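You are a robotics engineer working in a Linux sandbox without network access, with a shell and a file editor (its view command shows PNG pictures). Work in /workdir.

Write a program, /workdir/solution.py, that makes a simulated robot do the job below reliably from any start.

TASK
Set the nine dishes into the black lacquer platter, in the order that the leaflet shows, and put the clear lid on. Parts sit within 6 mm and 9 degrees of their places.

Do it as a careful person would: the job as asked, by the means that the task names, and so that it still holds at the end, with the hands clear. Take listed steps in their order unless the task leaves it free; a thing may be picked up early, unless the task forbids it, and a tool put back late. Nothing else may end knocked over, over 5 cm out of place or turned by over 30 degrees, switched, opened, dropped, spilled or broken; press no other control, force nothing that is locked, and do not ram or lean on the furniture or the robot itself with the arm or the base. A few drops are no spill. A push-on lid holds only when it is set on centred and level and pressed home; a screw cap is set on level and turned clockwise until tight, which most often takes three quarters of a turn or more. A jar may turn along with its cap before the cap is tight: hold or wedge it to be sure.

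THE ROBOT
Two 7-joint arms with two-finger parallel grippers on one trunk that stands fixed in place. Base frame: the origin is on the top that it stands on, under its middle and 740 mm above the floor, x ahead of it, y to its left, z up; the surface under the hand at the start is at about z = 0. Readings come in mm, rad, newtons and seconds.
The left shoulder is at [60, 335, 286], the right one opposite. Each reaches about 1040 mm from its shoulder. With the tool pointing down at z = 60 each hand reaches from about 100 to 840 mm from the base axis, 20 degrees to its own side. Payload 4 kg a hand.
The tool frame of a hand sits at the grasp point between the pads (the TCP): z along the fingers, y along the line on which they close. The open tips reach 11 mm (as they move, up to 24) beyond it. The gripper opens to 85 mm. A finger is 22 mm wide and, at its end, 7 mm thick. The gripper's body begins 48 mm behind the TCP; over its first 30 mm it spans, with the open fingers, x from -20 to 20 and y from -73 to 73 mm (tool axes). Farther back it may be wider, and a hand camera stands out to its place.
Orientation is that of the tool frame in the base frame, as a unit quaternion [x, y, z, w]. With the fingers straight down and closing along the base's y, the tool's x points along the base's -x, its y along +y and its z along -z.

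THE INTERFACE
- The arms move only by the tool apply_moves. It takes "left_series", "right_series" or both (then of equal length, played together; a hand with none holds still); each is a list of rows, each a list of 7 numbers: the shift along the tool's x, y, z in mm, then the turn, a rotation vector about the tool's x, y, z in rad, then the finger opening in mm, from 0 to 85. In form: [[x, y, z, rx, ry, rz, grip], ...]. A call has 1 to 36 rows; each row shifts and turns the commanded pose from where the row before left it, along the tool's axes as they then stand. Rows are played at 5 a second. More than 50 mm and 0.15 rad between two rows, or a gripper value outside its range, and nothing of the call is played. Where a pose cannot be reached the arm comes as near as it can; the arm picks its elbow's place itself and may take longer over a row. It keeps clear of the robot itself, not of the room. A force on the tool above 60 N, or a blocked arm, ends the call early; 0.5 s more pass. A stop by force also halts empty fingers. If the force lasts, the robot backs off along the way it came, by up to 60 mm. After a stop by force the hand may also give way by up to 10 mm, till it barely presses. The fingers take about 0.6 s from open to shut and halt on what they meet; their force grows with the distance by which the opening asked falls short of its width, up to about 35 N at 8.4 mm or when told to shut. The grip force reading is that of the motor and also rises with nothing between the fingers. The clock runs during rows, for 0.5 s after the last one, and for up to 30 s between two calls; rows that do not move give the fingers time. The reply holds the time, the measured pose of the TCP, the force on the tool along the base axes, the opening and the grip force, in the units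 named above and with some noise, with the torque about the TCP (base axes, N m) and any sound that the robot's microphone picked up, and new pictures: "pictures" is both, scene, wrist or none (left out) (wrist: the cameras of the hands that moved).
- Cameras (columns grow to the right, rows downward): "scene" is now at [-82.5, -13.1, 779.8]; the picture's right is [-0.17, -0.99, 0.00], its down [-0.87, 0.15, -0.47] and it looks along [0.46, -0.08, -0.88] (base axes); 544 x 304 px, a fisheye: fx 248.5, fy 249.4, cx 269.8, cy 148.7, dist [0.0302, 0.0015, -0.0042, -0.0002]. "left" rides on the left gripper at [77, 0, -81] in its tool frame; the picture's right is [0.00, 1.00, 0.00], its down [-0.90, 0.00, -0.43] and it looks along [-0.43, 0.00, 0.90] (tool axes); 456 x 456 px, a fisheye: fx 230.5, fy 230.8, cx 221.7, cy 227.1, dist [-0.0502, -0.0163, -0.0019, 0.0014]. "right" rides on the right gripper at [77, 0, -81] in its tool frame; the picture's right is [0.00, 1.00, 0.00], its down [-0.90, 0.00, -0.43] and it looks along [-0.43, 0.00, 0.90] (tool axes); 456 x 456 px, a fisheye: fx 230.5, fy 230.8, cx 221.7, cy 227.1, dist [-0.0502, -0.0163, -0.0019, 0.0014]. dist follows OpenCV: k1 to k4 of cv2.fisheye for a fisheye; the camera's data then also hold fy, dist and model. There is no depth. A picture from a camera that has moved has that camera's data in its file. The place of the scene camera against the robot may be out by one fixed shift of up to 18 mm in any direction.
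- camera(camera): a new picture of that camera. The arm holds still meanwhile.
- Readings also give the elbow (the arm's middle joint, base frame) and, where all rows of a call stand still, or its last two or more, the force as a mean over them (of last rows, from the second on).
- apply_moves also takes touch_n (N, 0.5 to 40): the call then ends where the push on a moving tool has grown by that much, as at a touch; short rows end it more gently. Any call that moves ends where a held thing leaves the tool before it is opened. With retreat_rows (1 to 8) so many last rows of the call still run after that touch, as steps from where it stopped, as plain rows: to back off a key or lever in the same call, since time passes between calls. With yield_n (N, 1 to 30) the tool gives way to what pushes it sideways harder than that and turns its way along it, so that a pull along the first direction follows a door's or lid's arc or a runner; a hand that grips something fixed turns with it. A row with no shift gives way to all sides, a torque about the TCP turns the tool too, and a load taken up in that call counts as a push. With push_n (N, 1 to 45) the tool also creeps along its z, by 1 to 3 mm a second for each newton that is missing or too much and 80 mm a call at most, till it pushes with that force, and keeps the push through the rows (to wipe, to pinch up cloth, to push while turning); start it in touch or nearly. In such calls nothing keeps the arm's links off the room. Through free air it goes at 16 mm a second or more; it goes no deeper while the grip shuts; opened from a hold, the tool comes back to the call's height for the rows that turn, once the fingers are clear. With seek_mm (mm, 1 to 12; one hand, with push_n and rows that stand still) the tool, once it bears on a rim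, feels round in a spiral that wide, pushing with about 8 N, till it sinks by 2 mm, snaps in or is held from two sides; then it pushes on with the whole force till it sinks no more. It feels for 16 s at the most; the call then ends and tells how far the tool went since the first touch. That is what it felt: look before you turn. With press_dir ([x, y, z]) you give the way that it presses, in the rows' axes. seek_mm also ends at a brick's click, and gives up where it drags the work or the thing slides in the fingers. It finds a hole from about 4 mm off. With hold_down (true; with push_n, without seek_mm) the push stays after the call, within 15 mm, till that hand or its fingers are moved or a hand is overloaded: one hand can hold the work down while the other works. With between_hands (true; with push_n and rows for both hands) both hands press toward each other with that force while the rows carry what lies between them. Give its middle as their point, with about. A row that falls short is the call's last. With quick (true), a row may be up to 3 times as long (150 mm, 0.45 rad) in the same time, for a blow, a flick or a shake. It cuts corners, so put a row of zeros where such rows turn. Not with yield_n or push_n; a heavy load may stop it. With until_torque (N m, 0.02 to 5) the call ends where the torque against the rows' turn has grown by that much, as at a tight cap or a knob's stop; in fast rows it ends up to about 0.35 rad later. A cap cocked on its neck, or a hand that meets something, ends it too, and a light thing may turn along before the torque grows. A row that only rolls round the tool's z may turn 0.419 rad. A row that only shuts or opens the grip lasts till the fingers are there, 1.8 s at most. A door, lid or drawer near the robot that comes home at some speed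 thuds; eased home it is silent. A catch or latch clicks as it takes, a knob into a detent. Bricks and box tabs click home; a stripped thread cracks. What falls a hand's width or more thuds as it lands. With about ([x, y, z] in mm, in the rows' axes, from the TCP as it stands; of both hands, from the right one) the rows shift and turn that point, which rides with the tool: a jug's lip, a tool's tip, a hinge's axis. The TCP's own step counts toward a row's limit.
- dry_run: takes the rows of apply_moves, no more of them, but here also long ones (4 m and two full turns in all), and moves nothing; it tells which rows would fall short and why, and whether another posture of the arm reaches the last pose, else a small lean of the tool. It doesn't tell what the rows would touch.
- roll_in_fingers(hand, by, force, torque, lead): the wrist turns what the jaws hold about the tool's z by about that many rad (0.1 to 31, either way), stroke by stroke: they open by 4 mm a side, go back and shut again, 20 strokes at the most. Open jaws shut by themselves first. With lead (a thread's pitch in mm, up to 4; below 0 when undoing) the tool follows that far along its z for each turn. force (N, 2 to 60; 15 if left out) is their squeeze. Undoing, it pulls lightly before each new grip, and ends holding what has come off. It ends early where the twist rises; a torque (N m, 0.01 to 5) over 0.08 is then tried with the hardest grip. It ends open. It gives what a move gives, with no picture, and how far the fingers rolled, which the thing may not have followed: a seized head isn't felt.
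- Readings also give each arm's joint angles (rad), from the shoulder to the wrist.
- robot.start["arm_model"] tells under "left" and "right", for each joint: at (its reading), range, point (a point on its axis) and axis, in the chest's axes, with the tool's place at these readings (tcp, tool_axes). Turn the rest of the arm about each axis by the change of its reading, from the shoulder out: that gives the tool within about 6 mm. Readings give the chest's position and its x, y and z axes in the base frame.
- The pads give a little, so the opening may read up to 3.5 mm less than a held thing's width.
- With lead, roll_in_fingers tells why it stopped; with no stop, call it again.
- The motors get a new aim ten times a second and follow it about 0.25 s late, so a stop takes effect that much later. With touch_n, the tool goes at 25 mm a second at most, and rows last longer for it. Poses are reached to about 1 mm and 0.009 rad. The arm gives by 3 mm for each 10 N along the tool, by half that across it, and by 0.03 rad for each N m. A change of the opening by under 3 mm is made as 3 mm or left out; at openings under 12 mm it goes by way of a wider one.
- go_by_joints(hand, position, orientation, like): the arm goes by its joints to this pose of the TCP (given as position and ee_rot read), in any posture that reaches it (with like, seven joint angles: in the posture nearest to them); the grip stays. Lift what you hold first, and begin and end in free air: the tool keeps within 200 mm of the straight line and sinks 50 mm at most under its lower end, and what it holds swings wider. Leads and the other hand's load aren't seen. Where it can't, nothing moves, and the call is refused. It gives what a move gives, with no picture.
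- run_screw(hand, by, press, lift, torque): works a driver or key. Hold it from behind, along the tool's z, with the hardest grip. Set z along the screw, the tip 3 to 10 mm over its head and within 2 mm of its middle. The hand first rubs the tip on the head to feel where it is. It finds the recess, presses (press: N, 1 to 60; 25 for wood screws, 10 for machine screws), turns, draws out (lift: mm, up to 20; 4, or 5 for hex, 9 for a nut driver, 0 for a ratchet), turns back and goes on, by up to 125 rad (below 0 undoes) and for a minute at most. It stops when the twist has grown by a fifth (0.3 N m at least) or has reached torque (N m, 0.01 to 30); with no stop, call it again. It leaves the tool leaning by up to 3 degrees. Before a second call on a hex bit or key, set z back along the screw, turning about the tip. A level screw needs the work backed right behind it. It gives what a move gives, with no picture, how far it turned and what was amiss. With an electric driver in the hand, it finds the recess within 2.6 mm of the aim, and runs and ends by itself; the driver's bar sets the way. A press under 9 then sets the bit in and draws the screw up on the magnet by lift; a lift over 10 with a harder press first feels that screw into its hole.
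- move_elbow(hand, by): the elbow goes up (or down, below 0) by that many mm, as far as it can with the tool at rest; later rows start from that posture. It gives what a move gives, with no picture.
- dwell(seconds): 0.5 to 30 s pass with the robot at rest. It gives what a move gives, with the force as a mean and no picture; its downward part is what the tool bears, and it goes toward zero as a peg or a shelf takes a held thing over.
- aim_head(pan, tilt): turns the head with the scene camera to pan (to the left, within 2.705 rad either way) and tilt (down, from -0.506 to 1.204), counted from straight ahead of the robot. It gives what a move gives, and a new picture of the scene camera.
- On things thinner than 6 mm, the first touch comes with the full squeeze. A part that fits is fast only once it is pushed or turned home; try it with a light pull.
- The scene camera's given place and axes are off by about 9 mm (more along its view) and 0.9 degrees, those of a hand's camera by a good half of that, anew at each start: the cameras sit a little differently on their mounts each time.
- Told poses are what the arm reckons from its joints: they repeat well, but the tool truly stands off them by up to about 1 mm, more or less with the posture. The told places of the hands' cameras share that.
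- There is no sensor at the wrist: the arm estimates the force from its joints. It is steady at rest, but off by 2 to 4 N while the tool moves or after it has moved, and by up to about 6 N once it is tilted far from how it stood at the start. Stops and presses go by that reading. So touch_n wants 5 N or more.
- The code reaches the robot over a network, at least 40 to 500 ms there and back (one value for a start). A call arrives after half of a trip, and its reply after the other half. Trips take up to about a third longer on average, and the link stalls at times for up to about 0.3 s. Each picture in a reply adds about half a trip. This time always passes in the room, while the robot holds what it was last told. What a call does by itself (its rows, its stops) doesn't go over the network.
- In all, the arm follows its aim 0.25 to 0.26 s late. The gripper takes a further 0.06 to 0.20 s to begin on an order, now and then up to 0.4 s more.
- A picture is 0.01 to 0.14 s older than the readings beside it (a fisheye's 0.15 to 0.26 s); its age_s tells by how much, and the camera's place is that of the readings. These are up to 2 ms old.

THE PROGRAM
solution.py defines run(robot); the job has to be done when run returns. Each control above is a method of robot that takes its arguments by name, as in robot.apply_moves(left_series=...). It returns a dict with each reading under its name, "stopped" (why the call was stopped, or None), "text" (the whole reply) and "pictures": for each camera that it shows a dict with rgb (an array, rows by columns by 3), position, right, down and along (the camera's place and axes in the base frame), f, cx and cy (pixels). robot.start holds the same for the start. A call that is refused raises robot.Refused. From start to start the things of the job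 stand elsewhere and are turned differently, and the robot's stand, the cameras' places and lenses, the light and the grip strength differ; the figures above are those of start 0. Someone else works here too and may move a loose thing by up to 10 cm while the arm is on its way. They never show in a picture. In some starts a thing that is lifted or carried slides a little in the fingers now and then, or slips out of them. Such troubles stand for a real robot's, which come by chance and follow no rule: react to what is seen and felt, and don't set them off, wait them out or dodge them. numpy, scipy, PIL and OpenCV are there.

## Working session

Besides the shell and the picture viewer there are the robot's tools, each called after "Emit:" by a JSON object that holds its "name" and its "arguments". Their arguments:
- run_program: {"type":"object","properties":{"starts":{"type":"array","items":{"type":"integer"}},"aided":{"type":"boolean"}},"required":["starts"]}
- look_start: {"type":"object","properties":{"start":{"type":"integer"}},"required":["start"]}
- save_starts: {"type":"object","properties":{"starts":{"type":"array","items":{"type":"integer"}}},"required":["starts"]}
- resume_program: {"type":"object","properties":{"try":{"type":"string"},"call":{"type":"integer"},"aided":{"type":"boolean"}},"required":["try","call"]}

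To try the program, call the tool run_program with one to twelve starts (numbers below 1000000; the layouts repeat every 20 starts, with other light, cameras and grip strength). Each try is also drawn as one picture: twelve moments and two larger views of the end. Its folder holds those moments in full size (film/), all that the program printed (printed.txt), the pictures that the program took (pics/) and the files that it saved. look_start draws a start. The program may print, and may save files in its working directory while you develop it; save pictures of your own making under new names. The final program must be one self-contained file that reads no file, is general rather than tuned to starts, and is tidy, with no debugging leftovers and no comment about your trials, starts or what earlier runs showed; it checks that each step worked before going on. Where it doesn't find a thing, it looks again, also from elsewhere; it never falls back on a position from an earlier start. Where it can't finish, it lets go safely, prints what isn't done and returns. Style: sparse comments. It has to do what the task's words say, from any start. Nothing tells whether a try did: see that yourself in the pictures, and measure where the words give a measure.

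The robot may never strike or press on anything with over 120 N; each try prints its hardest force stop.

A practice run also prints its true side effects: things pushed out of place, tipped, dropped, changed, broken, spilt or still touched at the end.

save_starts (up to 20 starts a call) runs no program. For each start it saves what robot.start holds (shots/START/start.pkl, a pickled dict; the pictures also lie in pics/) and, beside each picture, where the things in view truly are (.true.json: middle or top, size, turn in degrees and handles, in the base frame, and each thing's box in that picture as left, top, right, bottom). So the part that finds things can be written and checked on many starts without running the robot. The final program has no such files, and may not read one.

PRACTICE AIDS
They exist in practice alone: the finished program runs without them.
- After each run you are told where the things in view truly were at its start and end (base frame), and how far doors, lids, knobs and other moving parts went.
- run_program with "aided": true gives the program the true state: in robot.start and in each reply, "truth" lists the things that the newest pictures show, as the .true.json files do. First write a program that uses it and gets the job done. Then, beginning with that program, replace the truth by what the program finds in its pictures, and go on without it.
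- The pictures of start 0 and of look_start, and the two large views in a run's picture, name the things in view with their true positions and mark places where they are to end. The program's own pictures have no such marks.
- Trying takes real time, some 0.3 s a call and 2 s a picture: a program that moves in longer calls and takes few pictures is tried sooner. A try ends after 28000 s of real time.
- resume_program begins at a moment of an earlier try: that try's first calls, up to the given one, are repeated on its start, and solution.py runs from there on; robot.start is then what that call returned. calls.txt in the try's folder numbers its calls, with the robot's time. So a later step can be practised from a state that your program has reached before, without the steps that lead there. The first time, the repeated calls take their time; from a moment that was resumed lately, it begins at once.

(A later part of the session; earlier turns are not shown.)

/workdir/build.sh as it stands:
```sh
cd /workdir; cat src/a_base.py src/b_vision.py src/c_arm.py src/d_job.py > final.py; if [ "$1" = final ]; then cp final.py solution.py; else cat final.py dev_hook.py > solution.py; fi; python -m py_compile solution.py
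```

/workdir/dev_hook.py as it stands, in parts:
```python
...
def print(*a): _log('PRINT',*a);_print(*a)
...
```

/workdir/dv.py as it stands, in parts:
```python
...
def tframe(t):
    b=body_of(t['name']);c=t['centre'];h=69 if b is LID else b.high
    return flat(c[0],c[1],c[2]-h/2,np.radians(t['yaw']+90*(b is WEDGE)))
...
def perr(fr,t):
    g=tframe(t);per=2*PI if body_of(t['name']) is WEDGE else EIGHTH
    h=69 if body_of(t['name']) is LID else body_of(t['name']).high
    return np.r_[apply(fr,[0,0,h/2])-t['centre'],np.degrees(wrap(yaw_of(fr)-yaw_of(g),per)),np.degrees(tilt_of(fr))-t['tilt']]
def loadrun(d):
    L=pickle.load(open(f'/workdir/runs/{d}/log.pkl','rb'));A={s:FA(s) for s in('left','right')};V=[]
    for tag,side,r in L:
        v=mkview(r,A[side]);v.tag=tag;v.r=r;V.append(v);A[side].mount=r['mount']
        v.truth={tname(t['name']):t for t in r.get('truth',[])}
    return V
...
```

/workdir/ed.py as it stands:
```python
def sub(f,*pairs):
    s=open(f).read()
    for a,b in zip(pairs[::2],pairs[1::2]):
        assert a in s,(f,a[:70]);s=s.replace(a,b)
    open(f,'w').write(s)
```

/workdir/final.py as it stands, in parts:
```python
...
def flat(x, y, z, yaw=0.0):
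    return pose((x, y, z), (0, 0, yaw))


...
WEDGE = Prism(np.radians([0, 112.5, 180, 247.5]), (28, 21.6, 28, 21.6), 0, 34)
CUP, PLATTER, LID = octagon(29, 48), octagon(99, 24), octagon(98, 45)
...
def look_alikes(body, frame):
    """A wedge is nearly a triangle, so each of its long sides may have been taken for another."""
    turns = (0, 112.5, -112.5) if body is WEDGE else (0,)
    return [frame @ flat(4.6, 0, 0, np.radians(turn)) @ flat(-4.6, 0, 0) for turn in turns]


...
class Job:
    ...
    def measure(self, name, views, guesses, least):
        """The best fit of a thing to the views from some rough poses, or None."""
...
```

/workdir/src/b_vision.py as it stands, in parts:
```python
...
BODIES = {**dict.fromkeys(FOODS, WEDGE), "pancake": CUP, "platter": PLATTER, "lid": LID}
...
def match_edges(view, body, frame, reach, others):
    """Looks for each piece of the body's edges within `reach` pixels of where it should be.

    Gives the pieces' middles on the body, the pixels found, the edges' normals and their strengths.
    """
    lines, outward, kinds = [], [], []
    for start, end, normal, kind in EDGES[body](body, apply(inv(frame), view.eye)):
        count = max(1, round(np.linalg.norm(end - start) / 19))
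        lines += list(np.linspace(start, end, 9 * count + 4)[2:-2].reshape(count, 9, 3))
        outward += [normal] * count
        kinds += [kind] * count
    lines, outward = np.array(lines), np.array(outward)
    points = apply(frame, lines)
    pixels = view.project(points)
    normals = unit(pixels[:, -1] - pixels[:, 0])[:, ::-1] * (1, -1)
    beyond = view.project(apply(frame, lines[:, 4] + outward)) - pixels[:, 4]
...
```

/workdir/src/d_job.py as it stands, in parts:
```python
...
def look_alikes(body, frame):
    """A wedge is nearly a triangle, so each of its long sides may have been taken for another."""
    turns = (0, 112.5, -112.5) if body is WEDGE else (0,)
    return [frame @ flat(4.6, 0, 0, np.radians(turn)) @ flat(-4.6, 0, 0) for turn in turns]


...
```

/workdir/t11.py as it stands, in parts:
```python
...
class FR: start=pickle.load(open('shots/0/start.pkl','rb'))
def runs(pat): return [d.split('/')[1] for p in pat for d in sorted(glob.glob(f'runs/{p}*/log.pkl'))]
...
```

```bash
cd /workdir && grep -v -E "^ *[0-9.]+ +(fit)" runs/014_start7/debug.txt | grep -B14 -A6 "PRINT Trying" | cut -c1-220
```

```text
 301.4    # 126 left 8 {'touch_n': 6} [326.9, -90.1, 48.9] F [-0.8, 0.9, -0.8] w 56.0 36.8 stopped in row 7 (left hand): TOUCH 
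 301.4   let go at [ 0.6 -0.  -0.1] yaw 0.1 tilt 0.2
 307.7    pic 27 # 131 left confirm cucumber [0.635, 0.653, -0.456, 1.532, 0.316, 1.026, 1.438]
 307.7 confirm cucumber True off [ 0.5 -0.8 -0.2] yaw -0.2 tilt 0.0 ERR [-1.  -0.6  0.3] 0.4 tilt 0 (0.1s)
 313.2    pic 28 # 134 left locate egg white [-0.049, 0.028, -0.719, 2.475, 0.024, 0.649, 2.374]
 320.1    pic 29 # 137 left locate egg white [0.679, 0.241, -0.506, 2.494, 0.264, 0.449, 0.475]
 320.1 locate egg white [113.2 232.2   0.3] yaw 89.5 tilt 0.0 ERR [-0.8  0.2  0.3] -0.5 tilt 0 (1.7s)
 332.1    dry dict_keys(['right_series']) (row 23: the arm would meet the other arm; short by 28.0 mm and 0.087 rad; another posture
 332.1    dry dict_keys(['right_series']) (row 21: the arm would meet the other arm; short by 32.0 mm and 0.017 rad; another posture
 332.1 choose egg white right direct=True w56 cost 16.2 lean 0.25 take [579.48, 1.34, 40.83, 1.8, -0.0, -0.25] leave [259.28, 0.98, 49.06, -0.92, -0.0, -0.25] (0.2s)
 332.1    dry dict_keys(['right_series']) (row 35: the arm would meet the other arm; short by 4.0 mm and 0.017 rad; another posture 
 332.1    dry dict_keys(['right_series']) (row 35: the arm would meet the other arm; short by 7.0 mm and 0.0 rad; no clear posture r
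 332.1    dry dict_keys(['right_series']) (row 36: the arm would meet the other arm; short by 202.0 mm and 0.0 rad; another posture 
 332.1    dry dict_keys(['right_series']) (row 35: the arm would meet the other arm; short by 4.0 mm and 0.0 rad; no clear posture r
 332.1 PRINT Trying again: the right hand has no way there
 349.7    pic 30 # 153 left locate egg white [0.688, 0.033, -0.634, 2.489, 0.037, 0.63, -2.667]
 356.6    pic 31 # 156 left locate egg white [0.401, 0.288, -0.735, 2.491, 0.429, 0.471, -1.225]
 356.6 locate egg white [113.6 232.   -0.2] yaw 89.6 tilt 0.0 ERR [-0.4 -0.  -0.2] -0.4 tilt 0 (1.4s)
 368.4 choose egg white right direct=True w56 cost 18.9 lean 0.12 take [571.52, 1.41, 40.66, -1.41, -0.0, 0.12] leave [286.19, 0.87, 49.4, 2.34, 0.0, 0.12] (0.1s)
 368.4    dry dict_keys(['right_series']) (row 35: the arm would meet the other arm; short by 8.0 mm and 0.0 rad; another posture of
 368.4    dry dict_keys(['right_series']) (row 35: the arm would meet the other arm; short by 11.0 mm and 0.0 rad; another posture o
 368.4 PRINT Trying again: the right hand has no way there
 384.7    pic 32 # 168 left locate egg white [0.318, 0.045, -0.995, 2.482, 0.063, 0.632, -2.688]
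 391.6    pic 33 # 171 left locate egg white [0.141, 0.433, -1.126, 2.477, 0.73, 0.602, -1.59]
 391.6 locate egg white [113.4 232.1  -0.3] yaw 89.6 tilt 0.0 ERR [-0.6  0.1 -0.3] -0.4 tilt 0 (1.5s)
 403.5    dry dict_keys(['right_series']) (row 23: the arm would meet the other arm; short by 7.0 mm and 0.017 rad; another posture 
 403.5    dry dict_keys(['right_series']) (row 21: the arm would meet the other arm; short by 8.0 mm and 0.0 rad; another posture of
 403.5 choose egg white right direct=True w56 cost 21.2 lean 0.25 take [579.66, 1.33, 40.3, 1.8, 0.0, -0.25] leave [259.28, 0.98, 49.06, -0.92, -0.0, -0.25] (0.2s)
```

```bash
cd /workdir && cat dv.py | head -60; cat t11.py
```

```text
import pickle,sys,time,types
from util import save,grid
for f in ('a_base','b_vision'): exec(compile(open(f'/workdir/src/{f}.py').read(),f,'exec'))
np.set_printoptions(precision=2,suppress=True,linewidth=170)
class FA:
    def __init__(s,side): s.side=side; s.mount=np.eye(4)
def mkview(r,arm):
    arm.now=pose(r[arm.side+'_position'],Rotation.from_quat(r[arm.side+'_ee_rot']).as_rotvec());arm.width=r[arm.side+'_grip_width']
    return View(r['pictures'][arm.side],arm)
def body_of(n): return CUP if 'pancake' in n else WEDGE if 'dish' in n else LID if 'lid' in n else PLATTER if 'lacquer' in n else None
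def tframe(t):
    b=body_of(t['name']);c=t['centre'];h=69 if b is LID else b.high
    return flat(c[0],c[1],c[2]-h/2,np.radians(t['yaw']+90*(b is WEDGE)))
def loadlog(path):
    L=pickle.load(open(path,'rb'));A={s:FA(s) for s in('left','right')};T={}
    V=[]
    for tag,side,r in L:
        v=mkview(r,A[side]);v.tag=tag;V.append(v)
        v.truth={t['name']:t for t in r.get('truth',[])};T.update(v.truth)
    return V,A,T
def centre_crop(v,p,c=60,k=3):
    im=cv2.resize(v.rgb.clip(0,255).astype(np.uint8),None,fx=k,fy=k,interpolation=cv2.INTER_CUBIC);u=(v.project(np.array(p,float))*k).astype(int).clip(0,456*k);c*=k
    return np.pad(im,((c,c),(c,c),(0,0)))[u[1]:u[1]+2*c,u[0]:u[0]+2*c]
def overlay(v,items,k=2,crop=None,mask=False):
    im=v.rgb.clip(0,255).astype(np.uint8)
    im=cv2.resize(im,None,fx=k,fy=k,interpolation=cv2.INTER_CUBIC)
    P=lambda u:tuple(int(x) for x in ((u+.5)*k-.5)*16)
    for body,fr in items:
        m,p,n,s=match_edges(v,body,fr,2,())
        for a,b,c,d in zip(v.project(apply(fr,m)),p,n,s):
            t=c[::-1]*(3,-3);ok=abs((a-b)@c)<1 and d>10
            cv2.line(im,P(a-t),P(a+t),(0,255,0) if ok else (0,128,255),1,cv2.LINE_AA,4)
    if mask:
        for b,fr in v.blockers:
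            for u in v.project(apply(fr,b.skin(3))): cv2.circle(im,P(u),12,(0,255,255),-1,cv2.LINE_AA,4)
    if crop is not None:
        u=(v.project(apply(items[0][1],[0,0,items[0][0].high]))*k).astype(int).clip(0,456*k);c=crop*k
        im=np.pad(im,((c,c),(c,c),(0,0)))[u[1]:u[1]+2*c,u[0]:u[0]+2*c]
    return im
def perr(fr,t):
    g=tframe(t);per=2*PI if body_of(t['name']) is WEDGE else EIGHTH
    h=69 if body_of(t['name']) is LID else body_of(t['name']).high
    return np.r_[apply(fr,[0,0,h/2])-t['centre'],np.degrees(wrap(yaw_of(fr)-yaw_of(g),per)),np.degrees(tilt_of(fr))-t['tilt']]
def loadrun(d):
    L=pickle.load(open(f'/workdir/runs/{d}/log.pkl','rb'));A={s:FA(s) for s in('left','right')};V=[]
    for tag,side,r in L:
        v=mkview(r,A[side]);v.tag=tag;v.r=r;V.append(v);A[side].mount=r['mount']
        v.truth={tname(t['name']):t for t in r.get('truth',[])}
    return V
def tname(n): return {'lacquer platter':'platter','platter lid':'lid'}.get(n,n.replace(' dish',''))
def label(im,t):
    im=np.ascontiguousarray(im);cv2.putText(im,t,(4,im.shape[0]-6),0,.5,(255,255,0),1,cv2.LINE_AA);return im
def raw(v): return v.r['pictures'][v.arm.side]['rgb'].copy()
def ray(v,px):
    d=(np.array(px,float)-v.middle)/v.focus;r=np.linalg.norm(d);a=np.linspace(0,1.5,3000)
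    th=np.interp(r,a*np.polyval([*v.dist[::-1],1],a**2),a)
    return v.eye,v.frame[:3,:3]@np.r_[np.sin(th)*d/r,np.cos(th)]
def tri(*pairs):
    A=np.zeros((3,3));b=np.zeros(3)
    for v,px in pairs:
# offline check of the overview stage
from dv import *
import glob
for f in ('c_arm','d_job'): exec(compile(open(f'/workdir/src/{f}.py').read(),f,'exec'))
class FR: start=pickle.load(open('shots/0/start.pkl','rb'))
def runs(pat): return [d.split('/')[1] for p in pat for d in sorted(glob.glob(f'runs/{p}*/log.pkl'))]
def setup(d):
    V=loadrun(d);T={}
    for v in V[:18]: T={**v.truth,**T}
    return V,T
if __name__=='__main__':
  for d in runs(sys.argv[1:]):
    V,T=setup(d);j=Job(FR);j.overview=[v for v in V[:8] if v.tag.startswith('take_o')];j.things['platter']=tframe(T['platter']);t=time.time()
    S=[(*s,i) for i,v in enumerate(j.overview) for s in find_dishes(v)]
    near=lambda s:[n for n in FOODS if n in T and distance(s[2],tframe(T[n]))<25]
    fp=[(round(s[0],2),s[1][:5],*s[2][:2,3].round().astype(int).tolist()) for s in S if not near(s)]
    sure={n:[round(s[0],2) for s in S if n in near(s)] for n in FOODS}
    wrong=[(near(s),s[1]) for s in S if near(s) and s[1] not in near(s)]
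    j.read_overview()
    bad=[(n,perr(j.things[n],T[n])[[0,1,3]].round().tolist() if n in j.things else None) for n in [*FOODS,'lid'] if n in T and (n not in j.things or abs(perr(j.things[n],T[n])[[0,1,3]]).max()>12)]
    print(d,'bad',bad,'weak',{n:s for n,s in sure.items() if sum(x-.45 for x in s)<.5},'FP',fp,'wrong',wrong,round(time.time()-t))
```

```bash
cd /workdir && cat > t12.py <<'E'
# offline check of measure() on locate view pairs
from t11 import *
name=sys.argv[1]
for d in runs(sys.argv[2:]):
    V=loadrun(d)
    idx=[i for i in range(len(V)-1) if V[i].tag=='locate '+name and V[i+1].tag==V[i].tag]
    for i in idx[:1]:
        a,b=V[i],V[i+1];a.arm.mount=a.r['mount']
        if name not in a.truth: continue
        j=Job(FR);j.things=dict(a.r['things']);T=a.truth[name];body=BODIES[name];out=[]
        for dy in (0,-11,11,22):
            g=tframe(T)@flat(3,-2,0,np.radians(dy))
            f1=j.measure(name,[a],look_alikes(body,g),.5)
            f2=j.measure(name,[a,b],look_alikes(body,f1),.6) if f1 is not None else None
            out.append([None if f is None else round(perr(f,T)[3],1) for f in (f1,f2)])
        print(d,[[float(x) if x is not None else None for x in o] for o in out],perr(f2,T).round(1) if f2 is not None else None)
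E
python t12.py pancake 014
python - <<'E'
from ed import sub
sub('src/b_vision.py','count = max(1, round(np.linalg.norm(end - start) / 19))','count = max(2, round(np.linalg.norm(end - start) / 19))')
E
python t12.py pancake 014
```

```text
014_start1 [[0.1, 1.3], [-11.1, -13.2], [10.9, 9.8], [21.8, 19.3]] [ 0.6  0.7  1.3 19.3  0. ]
014_start11 [[0.0, 1.4], [-11.1, -12.6], [10.9, 10.0], [21.8, 19.9]] [-0.1  1.3  2.5 19.9  0. ]
014_start12 [[0.0, 1.1], [-11.2, -13.8], [10.9, 9.2], [21.8, 19.4]] [-0.2 -0.1  1.6 19.4  0. ]
014_start13 [[0.1, 2.4], [-11.1, -13.4], [10.9, 9.9], [21.8, 20.0]] [-0.4 -1.3  1.8 20.   0. ]
014_start2 [[-0.0, 1.8], [-11.2, -13.8], [10.8, 9.2], [21.7, 20.6]] [-0.   0.4  1.9 20.6  0. ]
014_start6 [[0.0, 1.4], [-11.2, -13.4], [10.8, 9.3], [21.6, 20.4]] [ 0.4  1.1  2.3 20.4  0. ]
014_start7 [[0.1, 2.1], [-11.1, -13.5], [10.9, 9.1], [21.8, 18.9]] [ 1.   0.6  2.4 18.9  0. ]
014_start9 [[0.1, 2.3], [-11.1, -13.0], [10.8, 9.8], [21.7, 19.5]] [ 0.4 -0.   1.9 19.5  0. ]
014_start1 [[-0.4, -0.4], [-0.5, -0.4], [-0.4, -0.4], [-7.9, -0.4]] [ 0.8  0.4 -0.2 -0.4  0. ]
014_start11 [[0.0, -0.3], [-0.0, -0.3], [0.0, -0.3], [1.4, -0.3]] [-0.3  0.9  0.8 -0.3  0. ]
014_start12 [[0.3, 0.3], [0.3, 0.3], [0.4, 0.3], [3.4, 0.3]] [-0.3 -0.4 -0.1  0.3  0. ]
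014_start13 [[-0.0, 0.0], [-0.0, 0.0], [-0.0, 0.0], [1.2, 0.0]] [-0.4 -0.8  0.2  0.   0. ]
014_start2 [[0.2, 0.1], [0.2, 0.1], [0.2, 0.1], [0.2, 0.1]] [-0.3 -0.1  0.2  0.1  0. ]
014_start6 [[0.1, -0.0], [0.1, -0.0], [0.1, -0.0], [-9.2, -0.0]] [ 0.   1.4  1.1 -0.   0. ]
014_start7 [[-0.4, -0.5], [-0.4, -0.5], [-0.4, -0.5], [-0.9, -0.5]] [ 0.6  0.5  0.9 -0.5  0. ]
014_start9 [[-0.1, -0.0], [-0.1, -0.0], [-0.1, -0.0], [3.0, -0.0]] [ 0.4  0.3  0.3 -0.   0. ]
```

```bash
cd /workdir && python - <<'E'
from ed import sub
sub('src/d_job.py','''    """A wedge is nearly a triangle, so each of its long sides may have been taken for another."""
    turns = (0, 112.5, -112.5) if body is WEDGE else (0,)
''','''    """Poses that may be mistaken for one another: a wedge is nearly a triangle, and the cup nearly round."""
    turns = {WEDGE: (0, 112.5, -112.5), CUP: (0, 22.5)}.get(body, (0,))
''')
E
(python t11.py 012 > /tmp/a.txt &  python t11.py 014 > /tmp/b.txt; wait); cat /tmp/a.txt /tmp/b.txt | cut -c1-330
```

```text
012_start0 bad [] weak {} FP [] wrong [(['pancake'], 'egg white')] 40
012_start10 bad [] weak {} FP [] wrong [] 39
012_start11 bad [] weak {'pancake': [np.float64(0.66), np.float64(0.68)]} FP [] wrong [] 40
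012_start17 bad [] weak {'carrot': [np.float64(0.47), np.float64(0.57), np.float64(0.63)], 'egg white': [np.float64(0.79)], 'egg yolk': [np.float64(0.62), np.float64(0.62)], 'mushroom': [np.float64(0.7)], 'red cabbage': [np.float64(0.95)], 'pancake': [np.float64(0.53), np.float64(0.77)]} FP [(np.float64(0.61), 'egg w', 253, -786
012_start3 bad [] weak {} FP [] wrong [] 40
012_start8 bad [] weak {} FP [(np.float64(0.34), 'carro', 235, 405), (np.float64(0.45), 'beef', 232, 419), (np.float64(0.36), 'egg w', 363, -647), (np.float64(0.38), 'beef', 338, -821), (np.float64(0.36), 'mushr', 247, -885)] wrong [] 42
014_start1 bad [] weak {'egg yolk': [np.float64(0.61), np.float64(0.56)]} FP [(np.float64(0.46), 'mushr', 331, -632)] wrong [] 38
014_start11 bad [('pickled radish', [8.0, 1.0, 108.0])] weak {'pancake': [np.float64(0.64), np.float64(0.68)]} FP [] wrong [] 41
014_start12 bad [('carrot', [11.0, 2.0, 113.0])] weak {} FP [(np.float64(0.39), 'mushr', 254, -904)] wrong [] 38
014_start13 bad [('egg yolk', [2.0, -7.0, 111.0])] weak {} FP [(np.float64(0.43), 'egg w', 246, -884), (np.float64(0.34), 'beef', 248, -295)] wrong [] 42
014_start2 bad [] weak {'cucumber': [np.float64(0.58), np.float64(0.57)], 'pickled radish': [np.float64(0.58), np.float64(0.53), np.float64(0.59)]} FP [(np.float64(0.46), 'beef', 196, 367)] wrong [] 39
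014_start6 bad [] weak {'cucumber': [np.float64(0.66)], 'egg yolk': [np.float64(0.64), np.float64(0.64)]} FP [(np.float64(0.47), 'beef', 389, -118), (np.float64(0.6), 'mushr', 257, -915)] wrong [] 38
014_start7 bad [] weak {} FP [(np.float64(0.34), 'beef', 333, -831)] wrong [] 40
014_start9 bad [] weak {} FP [(np.float64(0.44), 'egg w', 323, -630), (np.float64(0.51), 'egg w', 245, -869)] wrong [] 38
```

```bash
cd /workdir && ls runs/014_start13 runs/014_start13/film | head -40; tail -3 runs/014_start13/calls.txt | cut -c1-200; grep -n "push_n" runs/014_start13/calls.txt | cut -c1-200; grep -h -B6 -A3 "left the tool" runs/01[24]*/debug.txt | grep -E "pick |left the tool; |#.*left the tool" | cut -c1-220
```

```text
runs/014_start13:
calls.txt
debug.txt
film
film.png
log.pkl
pics
printed.txt
solution.py

runs/014_start13/film:
00_0s.png
01_39s.png
02_69s.png
03_90s.png
04_121s.png
05_171s.png
06_212s.png
07_268s.png
08_335s.png
09_399s.png
10_495s.png
11_588s.png
356 578.9 s dry_run
357 586.7 s apply_moves
358 587.9 s apply_moves
 423.6 pick pickled radish w 55.9 [ 237.9 -275.2    7.9] yaw 0.6 tilt 0.0 ERR [ -1.1   0.8 -14.1] -0.4 tilt 0 (0.4s)
 425.1    # 214 left 32 {} [244.0, -255.5, 107.4] F [-0.2, 0.3, -0.4] w 45.9 0.0 stopped in row 6 (left hand): the held thing left the tool 
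 425.1 PRINT Trying again: the left hand did not get through (stopped in row 6 (left hand): the held thing left the tool; the commanded pose is now the measured one)
 475.8 pick pickled radish w 55.9 [ 237.1 -266.3    8.2] yaw 10.0 tilt 0.0 ERR [ -0.9  -0.3 -13.8] 0.0 tilt 0 (0.5s)
 477.2    # 237 left 35 {} [240.2, -258.3, 119.2] F [-0.8, -0.5, 0.0] w 45.9 0.1 stopped in row 4 (left hand): the held thing left the tool 
 477.2 PRINT Trying again: the left hand did not get through (stopped in row 4 (left hand): the held thing left the tool; the commanded pose is now the measured one)
 644.3 pick beef w 56.1 [467.7 474.6   8.6] yaw -42.9 tilt 0.0 ERR [ -0.3   0.6 -13.4] 0.1 tilt 0 (0.3s)
 646.7    # 283 left 23 {} [417.7, 344.6, 95.6] F [-0.2, -1.3, 0.7] w 45.9 0.1 stopped in row 8 (left hand): the held thing left the tool 
 646.7 PRINT Trying again: the left hand did not get through (stopped in row 8 (left hand): the held thing left the tool; the commanded pose is now the measured one)
 190.9    # 89 left 8 {'touch_n': 9} [363.6, 42.3, 64.2] F [-1.9, 0.5, 2.2] w 46.5 0.0 stopped in row 4 (left hand): the held thing left the tool 
 458.5 pick egg yolk w 70.5 [182.  330.4   5.9] yaw 9.2 tilt 9.2 ERR [  2.2  -0.6 -12.3] 0.2 tilt 9 (0.3s)
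 460.7    # 249 left 12 {} [243.0, 295.9, 91.4] F [-2.0, 1.4, 1.5] w 60.0 0.1 stopped in row 8 (left hand): the held thing left the tool 
 460.7 PRINT Trying again: the left hand did not get through (stopped in row 8 (left hand): the held thing left the tool; the commanded pose is now the measured one)
 595.6 pick red cabbage w 56.0 [366.6 444.2   8.7] yaw 21.0 tilt 0.0 ERR [-1.4  1.2 -2.3] 1.0 tilt 4 (0.3s)
 596.5    # 328 left 23 {} [367.4, 444.2, 72.7] F [-1.7, 0.0, -1.6] w 46.0 0.1 stopped in row 1 (left hand): the held thing left the tool 
 596.5 PRINT Trying again: the left hand did not get through (stopped in row 1 (left hand): the held thing left the tool; the commanded pose is now the measured one)
 476.1 pick pickled radish w 56.0 [ 214.2 -326.6    9.5] yaw 28.7 tilt 11.4 ERR [ -1.8  -2.2 -12.8] -0.3 tilt 12 (0.4s)
 478.0    # 241 left 28 {} [233.2, -299.9, 120.0] F [-0.1, 0.0, 0.8] w 46.0 0.0 stopped in row 5 (left hand): the held thing left the tool 
 478.0 PRINT Trying again: the left hand did not get through (stopped in row 5 (left hand): the held thing left the tool; the commanded pose is now the measured one)
```

View /workdir/runs/014_start13/film.png

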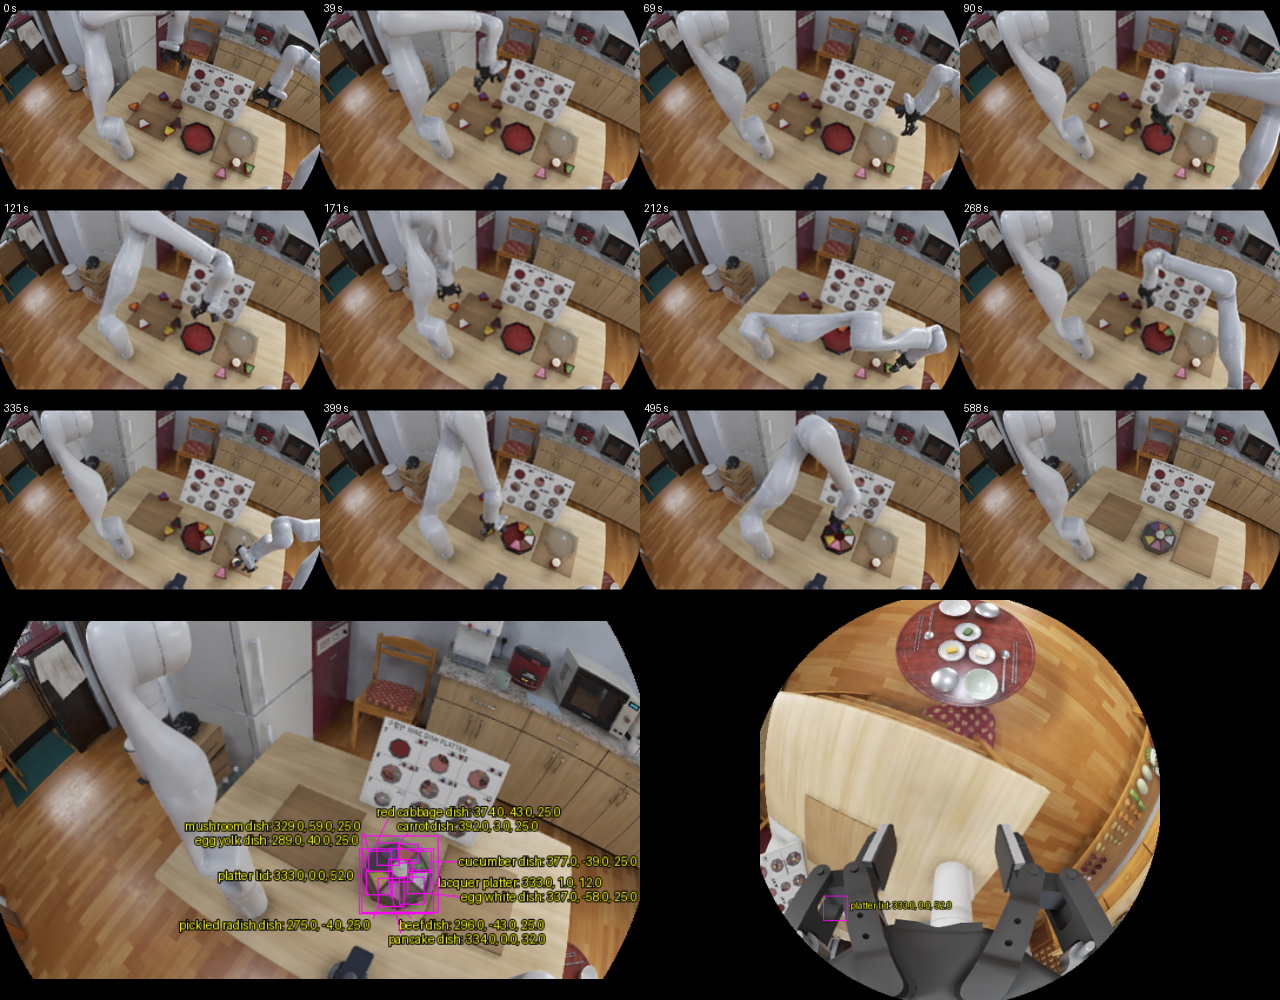

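```bash
cd /workdir && grep -B3 "push_n" runs/014_start13/debug.txt | cut -c1-300; cat > solution.py <<'E'
def run(robot):
    r=robot.start
    sd='right' if r['right_grip_width']<40 else 'left'
    def show(t,r): print(t,r[sd+'_position'],r[sd+'_contact_force'],r[sd+'_grip_width'],r['stopped'],[l for l in r['text'].split('\n') if l and not l.startswith(('left','right','clock','chest','head'))],[(x['name'],x['centre']) for x in r.get('truth',[]) if 'lid' in x['name'] or 'lacq' in x['name']])
    show('start',r)
    for f in (30,44):
        show(f,robot.apply_moves(**{sd+'_series':[[0,0,0,0,0,0,16]]*14},push_n=f,pictures='wrist'))
    show('rest',robot.dwell(seconds=1))
    for i in range(4):
        show('up',robot.apply_moves(**{sd+'_series':[[0,0,-1,0,0,0,16]]*3+[[0,0,0,0,0,0,16]]*3},pictures='wrist'))
E
```

```text
 567.6    # 347 left 12 {'touch_n': 9} [333.2, 1.2, 104.3] F [-0.8, 0.5, -0.9] w 25.7 29.3  
 569.0    # 348 left 4 {'touch_n': 9} [333.1, 0.9, 97.0] F [-0.7, 1.1, -1.5] w 25.7 29.9  
 571.3    # 349 left 9 {'touch_n': 6} [333.1, 1.0, 92.5] F [-0.9, 0.8, -1.3] w 25.7 29.5 stopped in row 8 (left hand): TOUCH 
 573.4    # 350 left 8 {'push_n': 20, 'press_dir': [np.float64(1.1605946073952715e-16), np.float64(2.9995422955672816e-16), np.float64(0.9999999999999999)]} [333.5, 0.6, 92.4] F [-3.8, 4.9, 17.1] w 25.7 30.1  
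```

Emit:
{"name": "resume_program", "arguments": {"try": "runs/014_start13", "call": 350, "aided": true}}

```text
start 13: the program ran to its end; ended at 589 s after 7 calls; force stops 0; side effects: gj lid is still touched; picture: runs/015_start13/film.png
truly, at the start (base frame, mm): lacquer platter middle [332.0, 2.0, 12.0], turned -88.0 degrees; carrot dish middle [325.0, 454.0, 22.0], turned -164.0 degrees; cucumber dish middle [264.0, -345.0, 25.0], turned -91.0 degrees; egg white dish middle [253.0, 331.0, 25.0], turned 147.0 degrees; beef dish middle [488.0, 212.0, 25.0], turned 106.0 degrees; pickled radish dish middle [187.0, -193.0, 17.0], turned 95.0 degrees; egg yolk dish middle [278.0, 174.0, 25.0], turned -96.0 degrees; mushroom dish middle [361.0, 158.0, 23.0], turned 100.0 degrees; red cabbage dish middle [493.0, 324.0, 25.0], turned -126.0 degrees; pancake dish middle [266.0, -252.0, 32.0], turned -91.0 degrees; platter lid middle [417.0, -255.0, 43.0], turned -91.0 degrees; second platter board middle [374.0, -254.0, 4.0], turned -91.0 degrees; first platter board middle [360.0, 305.0, 4.0], turned -90.0 degrees; platter leaflet middle [638.0, 8.0, 133.0], turned -90.0 degrees
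truly, at the end (base frame, mm): lacquer platter middle [334.0, 0.0, 12.0], turned -87.0 degrees; carrot dish middle [392.0, 2.0, 25.0], turned -88.0 degrees; cucumber dish middle [377.0, -39.0, 25.0], turned -132.0 degrees; egg white dish middle [338.0, -58.0, 25.0], turned -177.0 degrees; beef dish middle [296.0, -44.0, 25.0], turned 139.0 degrees; pickled radish dish middle [275.0, -4.0, 25.0], turned 94.0 degrees; egg yolk dish middle [290.0, 40.0, 25.0], turned 48.0 degrees; mushroom dish middle [330.0, 59.0, 25.0], turned 3.0 degrees; red cabbage dish middle [374.0, 43.0, 25.0], turned -43.0 degrees; pancake dish middle [334.0, -1.0, 32.0], turned -134.0 degrees; platter lid middle [333.0, 0.0, 52.0], turned -87.0 degrees; second platter board middle [374.0, -254.0, 4.0], turned -91.0 degrees; platter leaflet middle [638.0, 8.0, 133.0], turned -90.0 degrees; first platter board middle [360.0, 305.0, 4.0], turned -90.0 degrees
start [333.5, 0.4, 92.6] [-3.8, 4.9, 17.1] 25.7 None [] [('lacquer platter', [333.0, 1.0, 12.0]), ('platter lid', [333.0, 0.0, 52.0])]
30 [333.6, 0.3, 92.5] [-4.9, 6.5, 28.0] 25.7 None [] [('lacquer platter', [333.0, 1.0, 12.0]), ('platter lid', [333.0, 0.0, 52.0])]
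44 [334.4, -0.7, 86.8] [-5.3, 9.3, 41.4] 25.1 None [] [('lacquer platter', [333.0, 1.0, 12.0]), ('platter lid', [334.0, 0.0, 52.0])]
rest [334.4, -0.8, 86.7] [-5.5, 9.3, 41.4] 25.1 None [] [('lacquer platter', [333.0, 1.0, 12.0]), ('platter lid', [334.0, 0.0, 51.0])]
up [334.2, -0.4, 86.7] [-5.1, 8.4, 38.1] 25.1 None [] [('lacquer platter', [334.0, 1.0, 12.0]), ('platter lid', [333.0, 0.0, 52.0])]
up [334.2, -0.5, 86.7] [-3.5, 6.5, 31.2] 25.1 None [] [('lacquer platter', [334.0, 1.0, 12.0]), ('platter lid', [333.0, 0.0, 52.0])]
up [334.3, -0.5, 86.7] [-2.5, 5.5, 25.3] 25.1 None [] [('lacquer platter', [334.0, 0.0, 12.0]), ('platter lid', [333.0, 0.0, 52.0])]
up [334.3, -0.6, 86.7] [-1.3, 3.8, 18.6] 25.1 None [] [('lacquer platter', [334.0, 0.0, 12.0]), ('platter lid', [333.0, 0.0, 52.0])]
```

```bash
cd /workdir && sh build.sh
```

```text
(no output)
```

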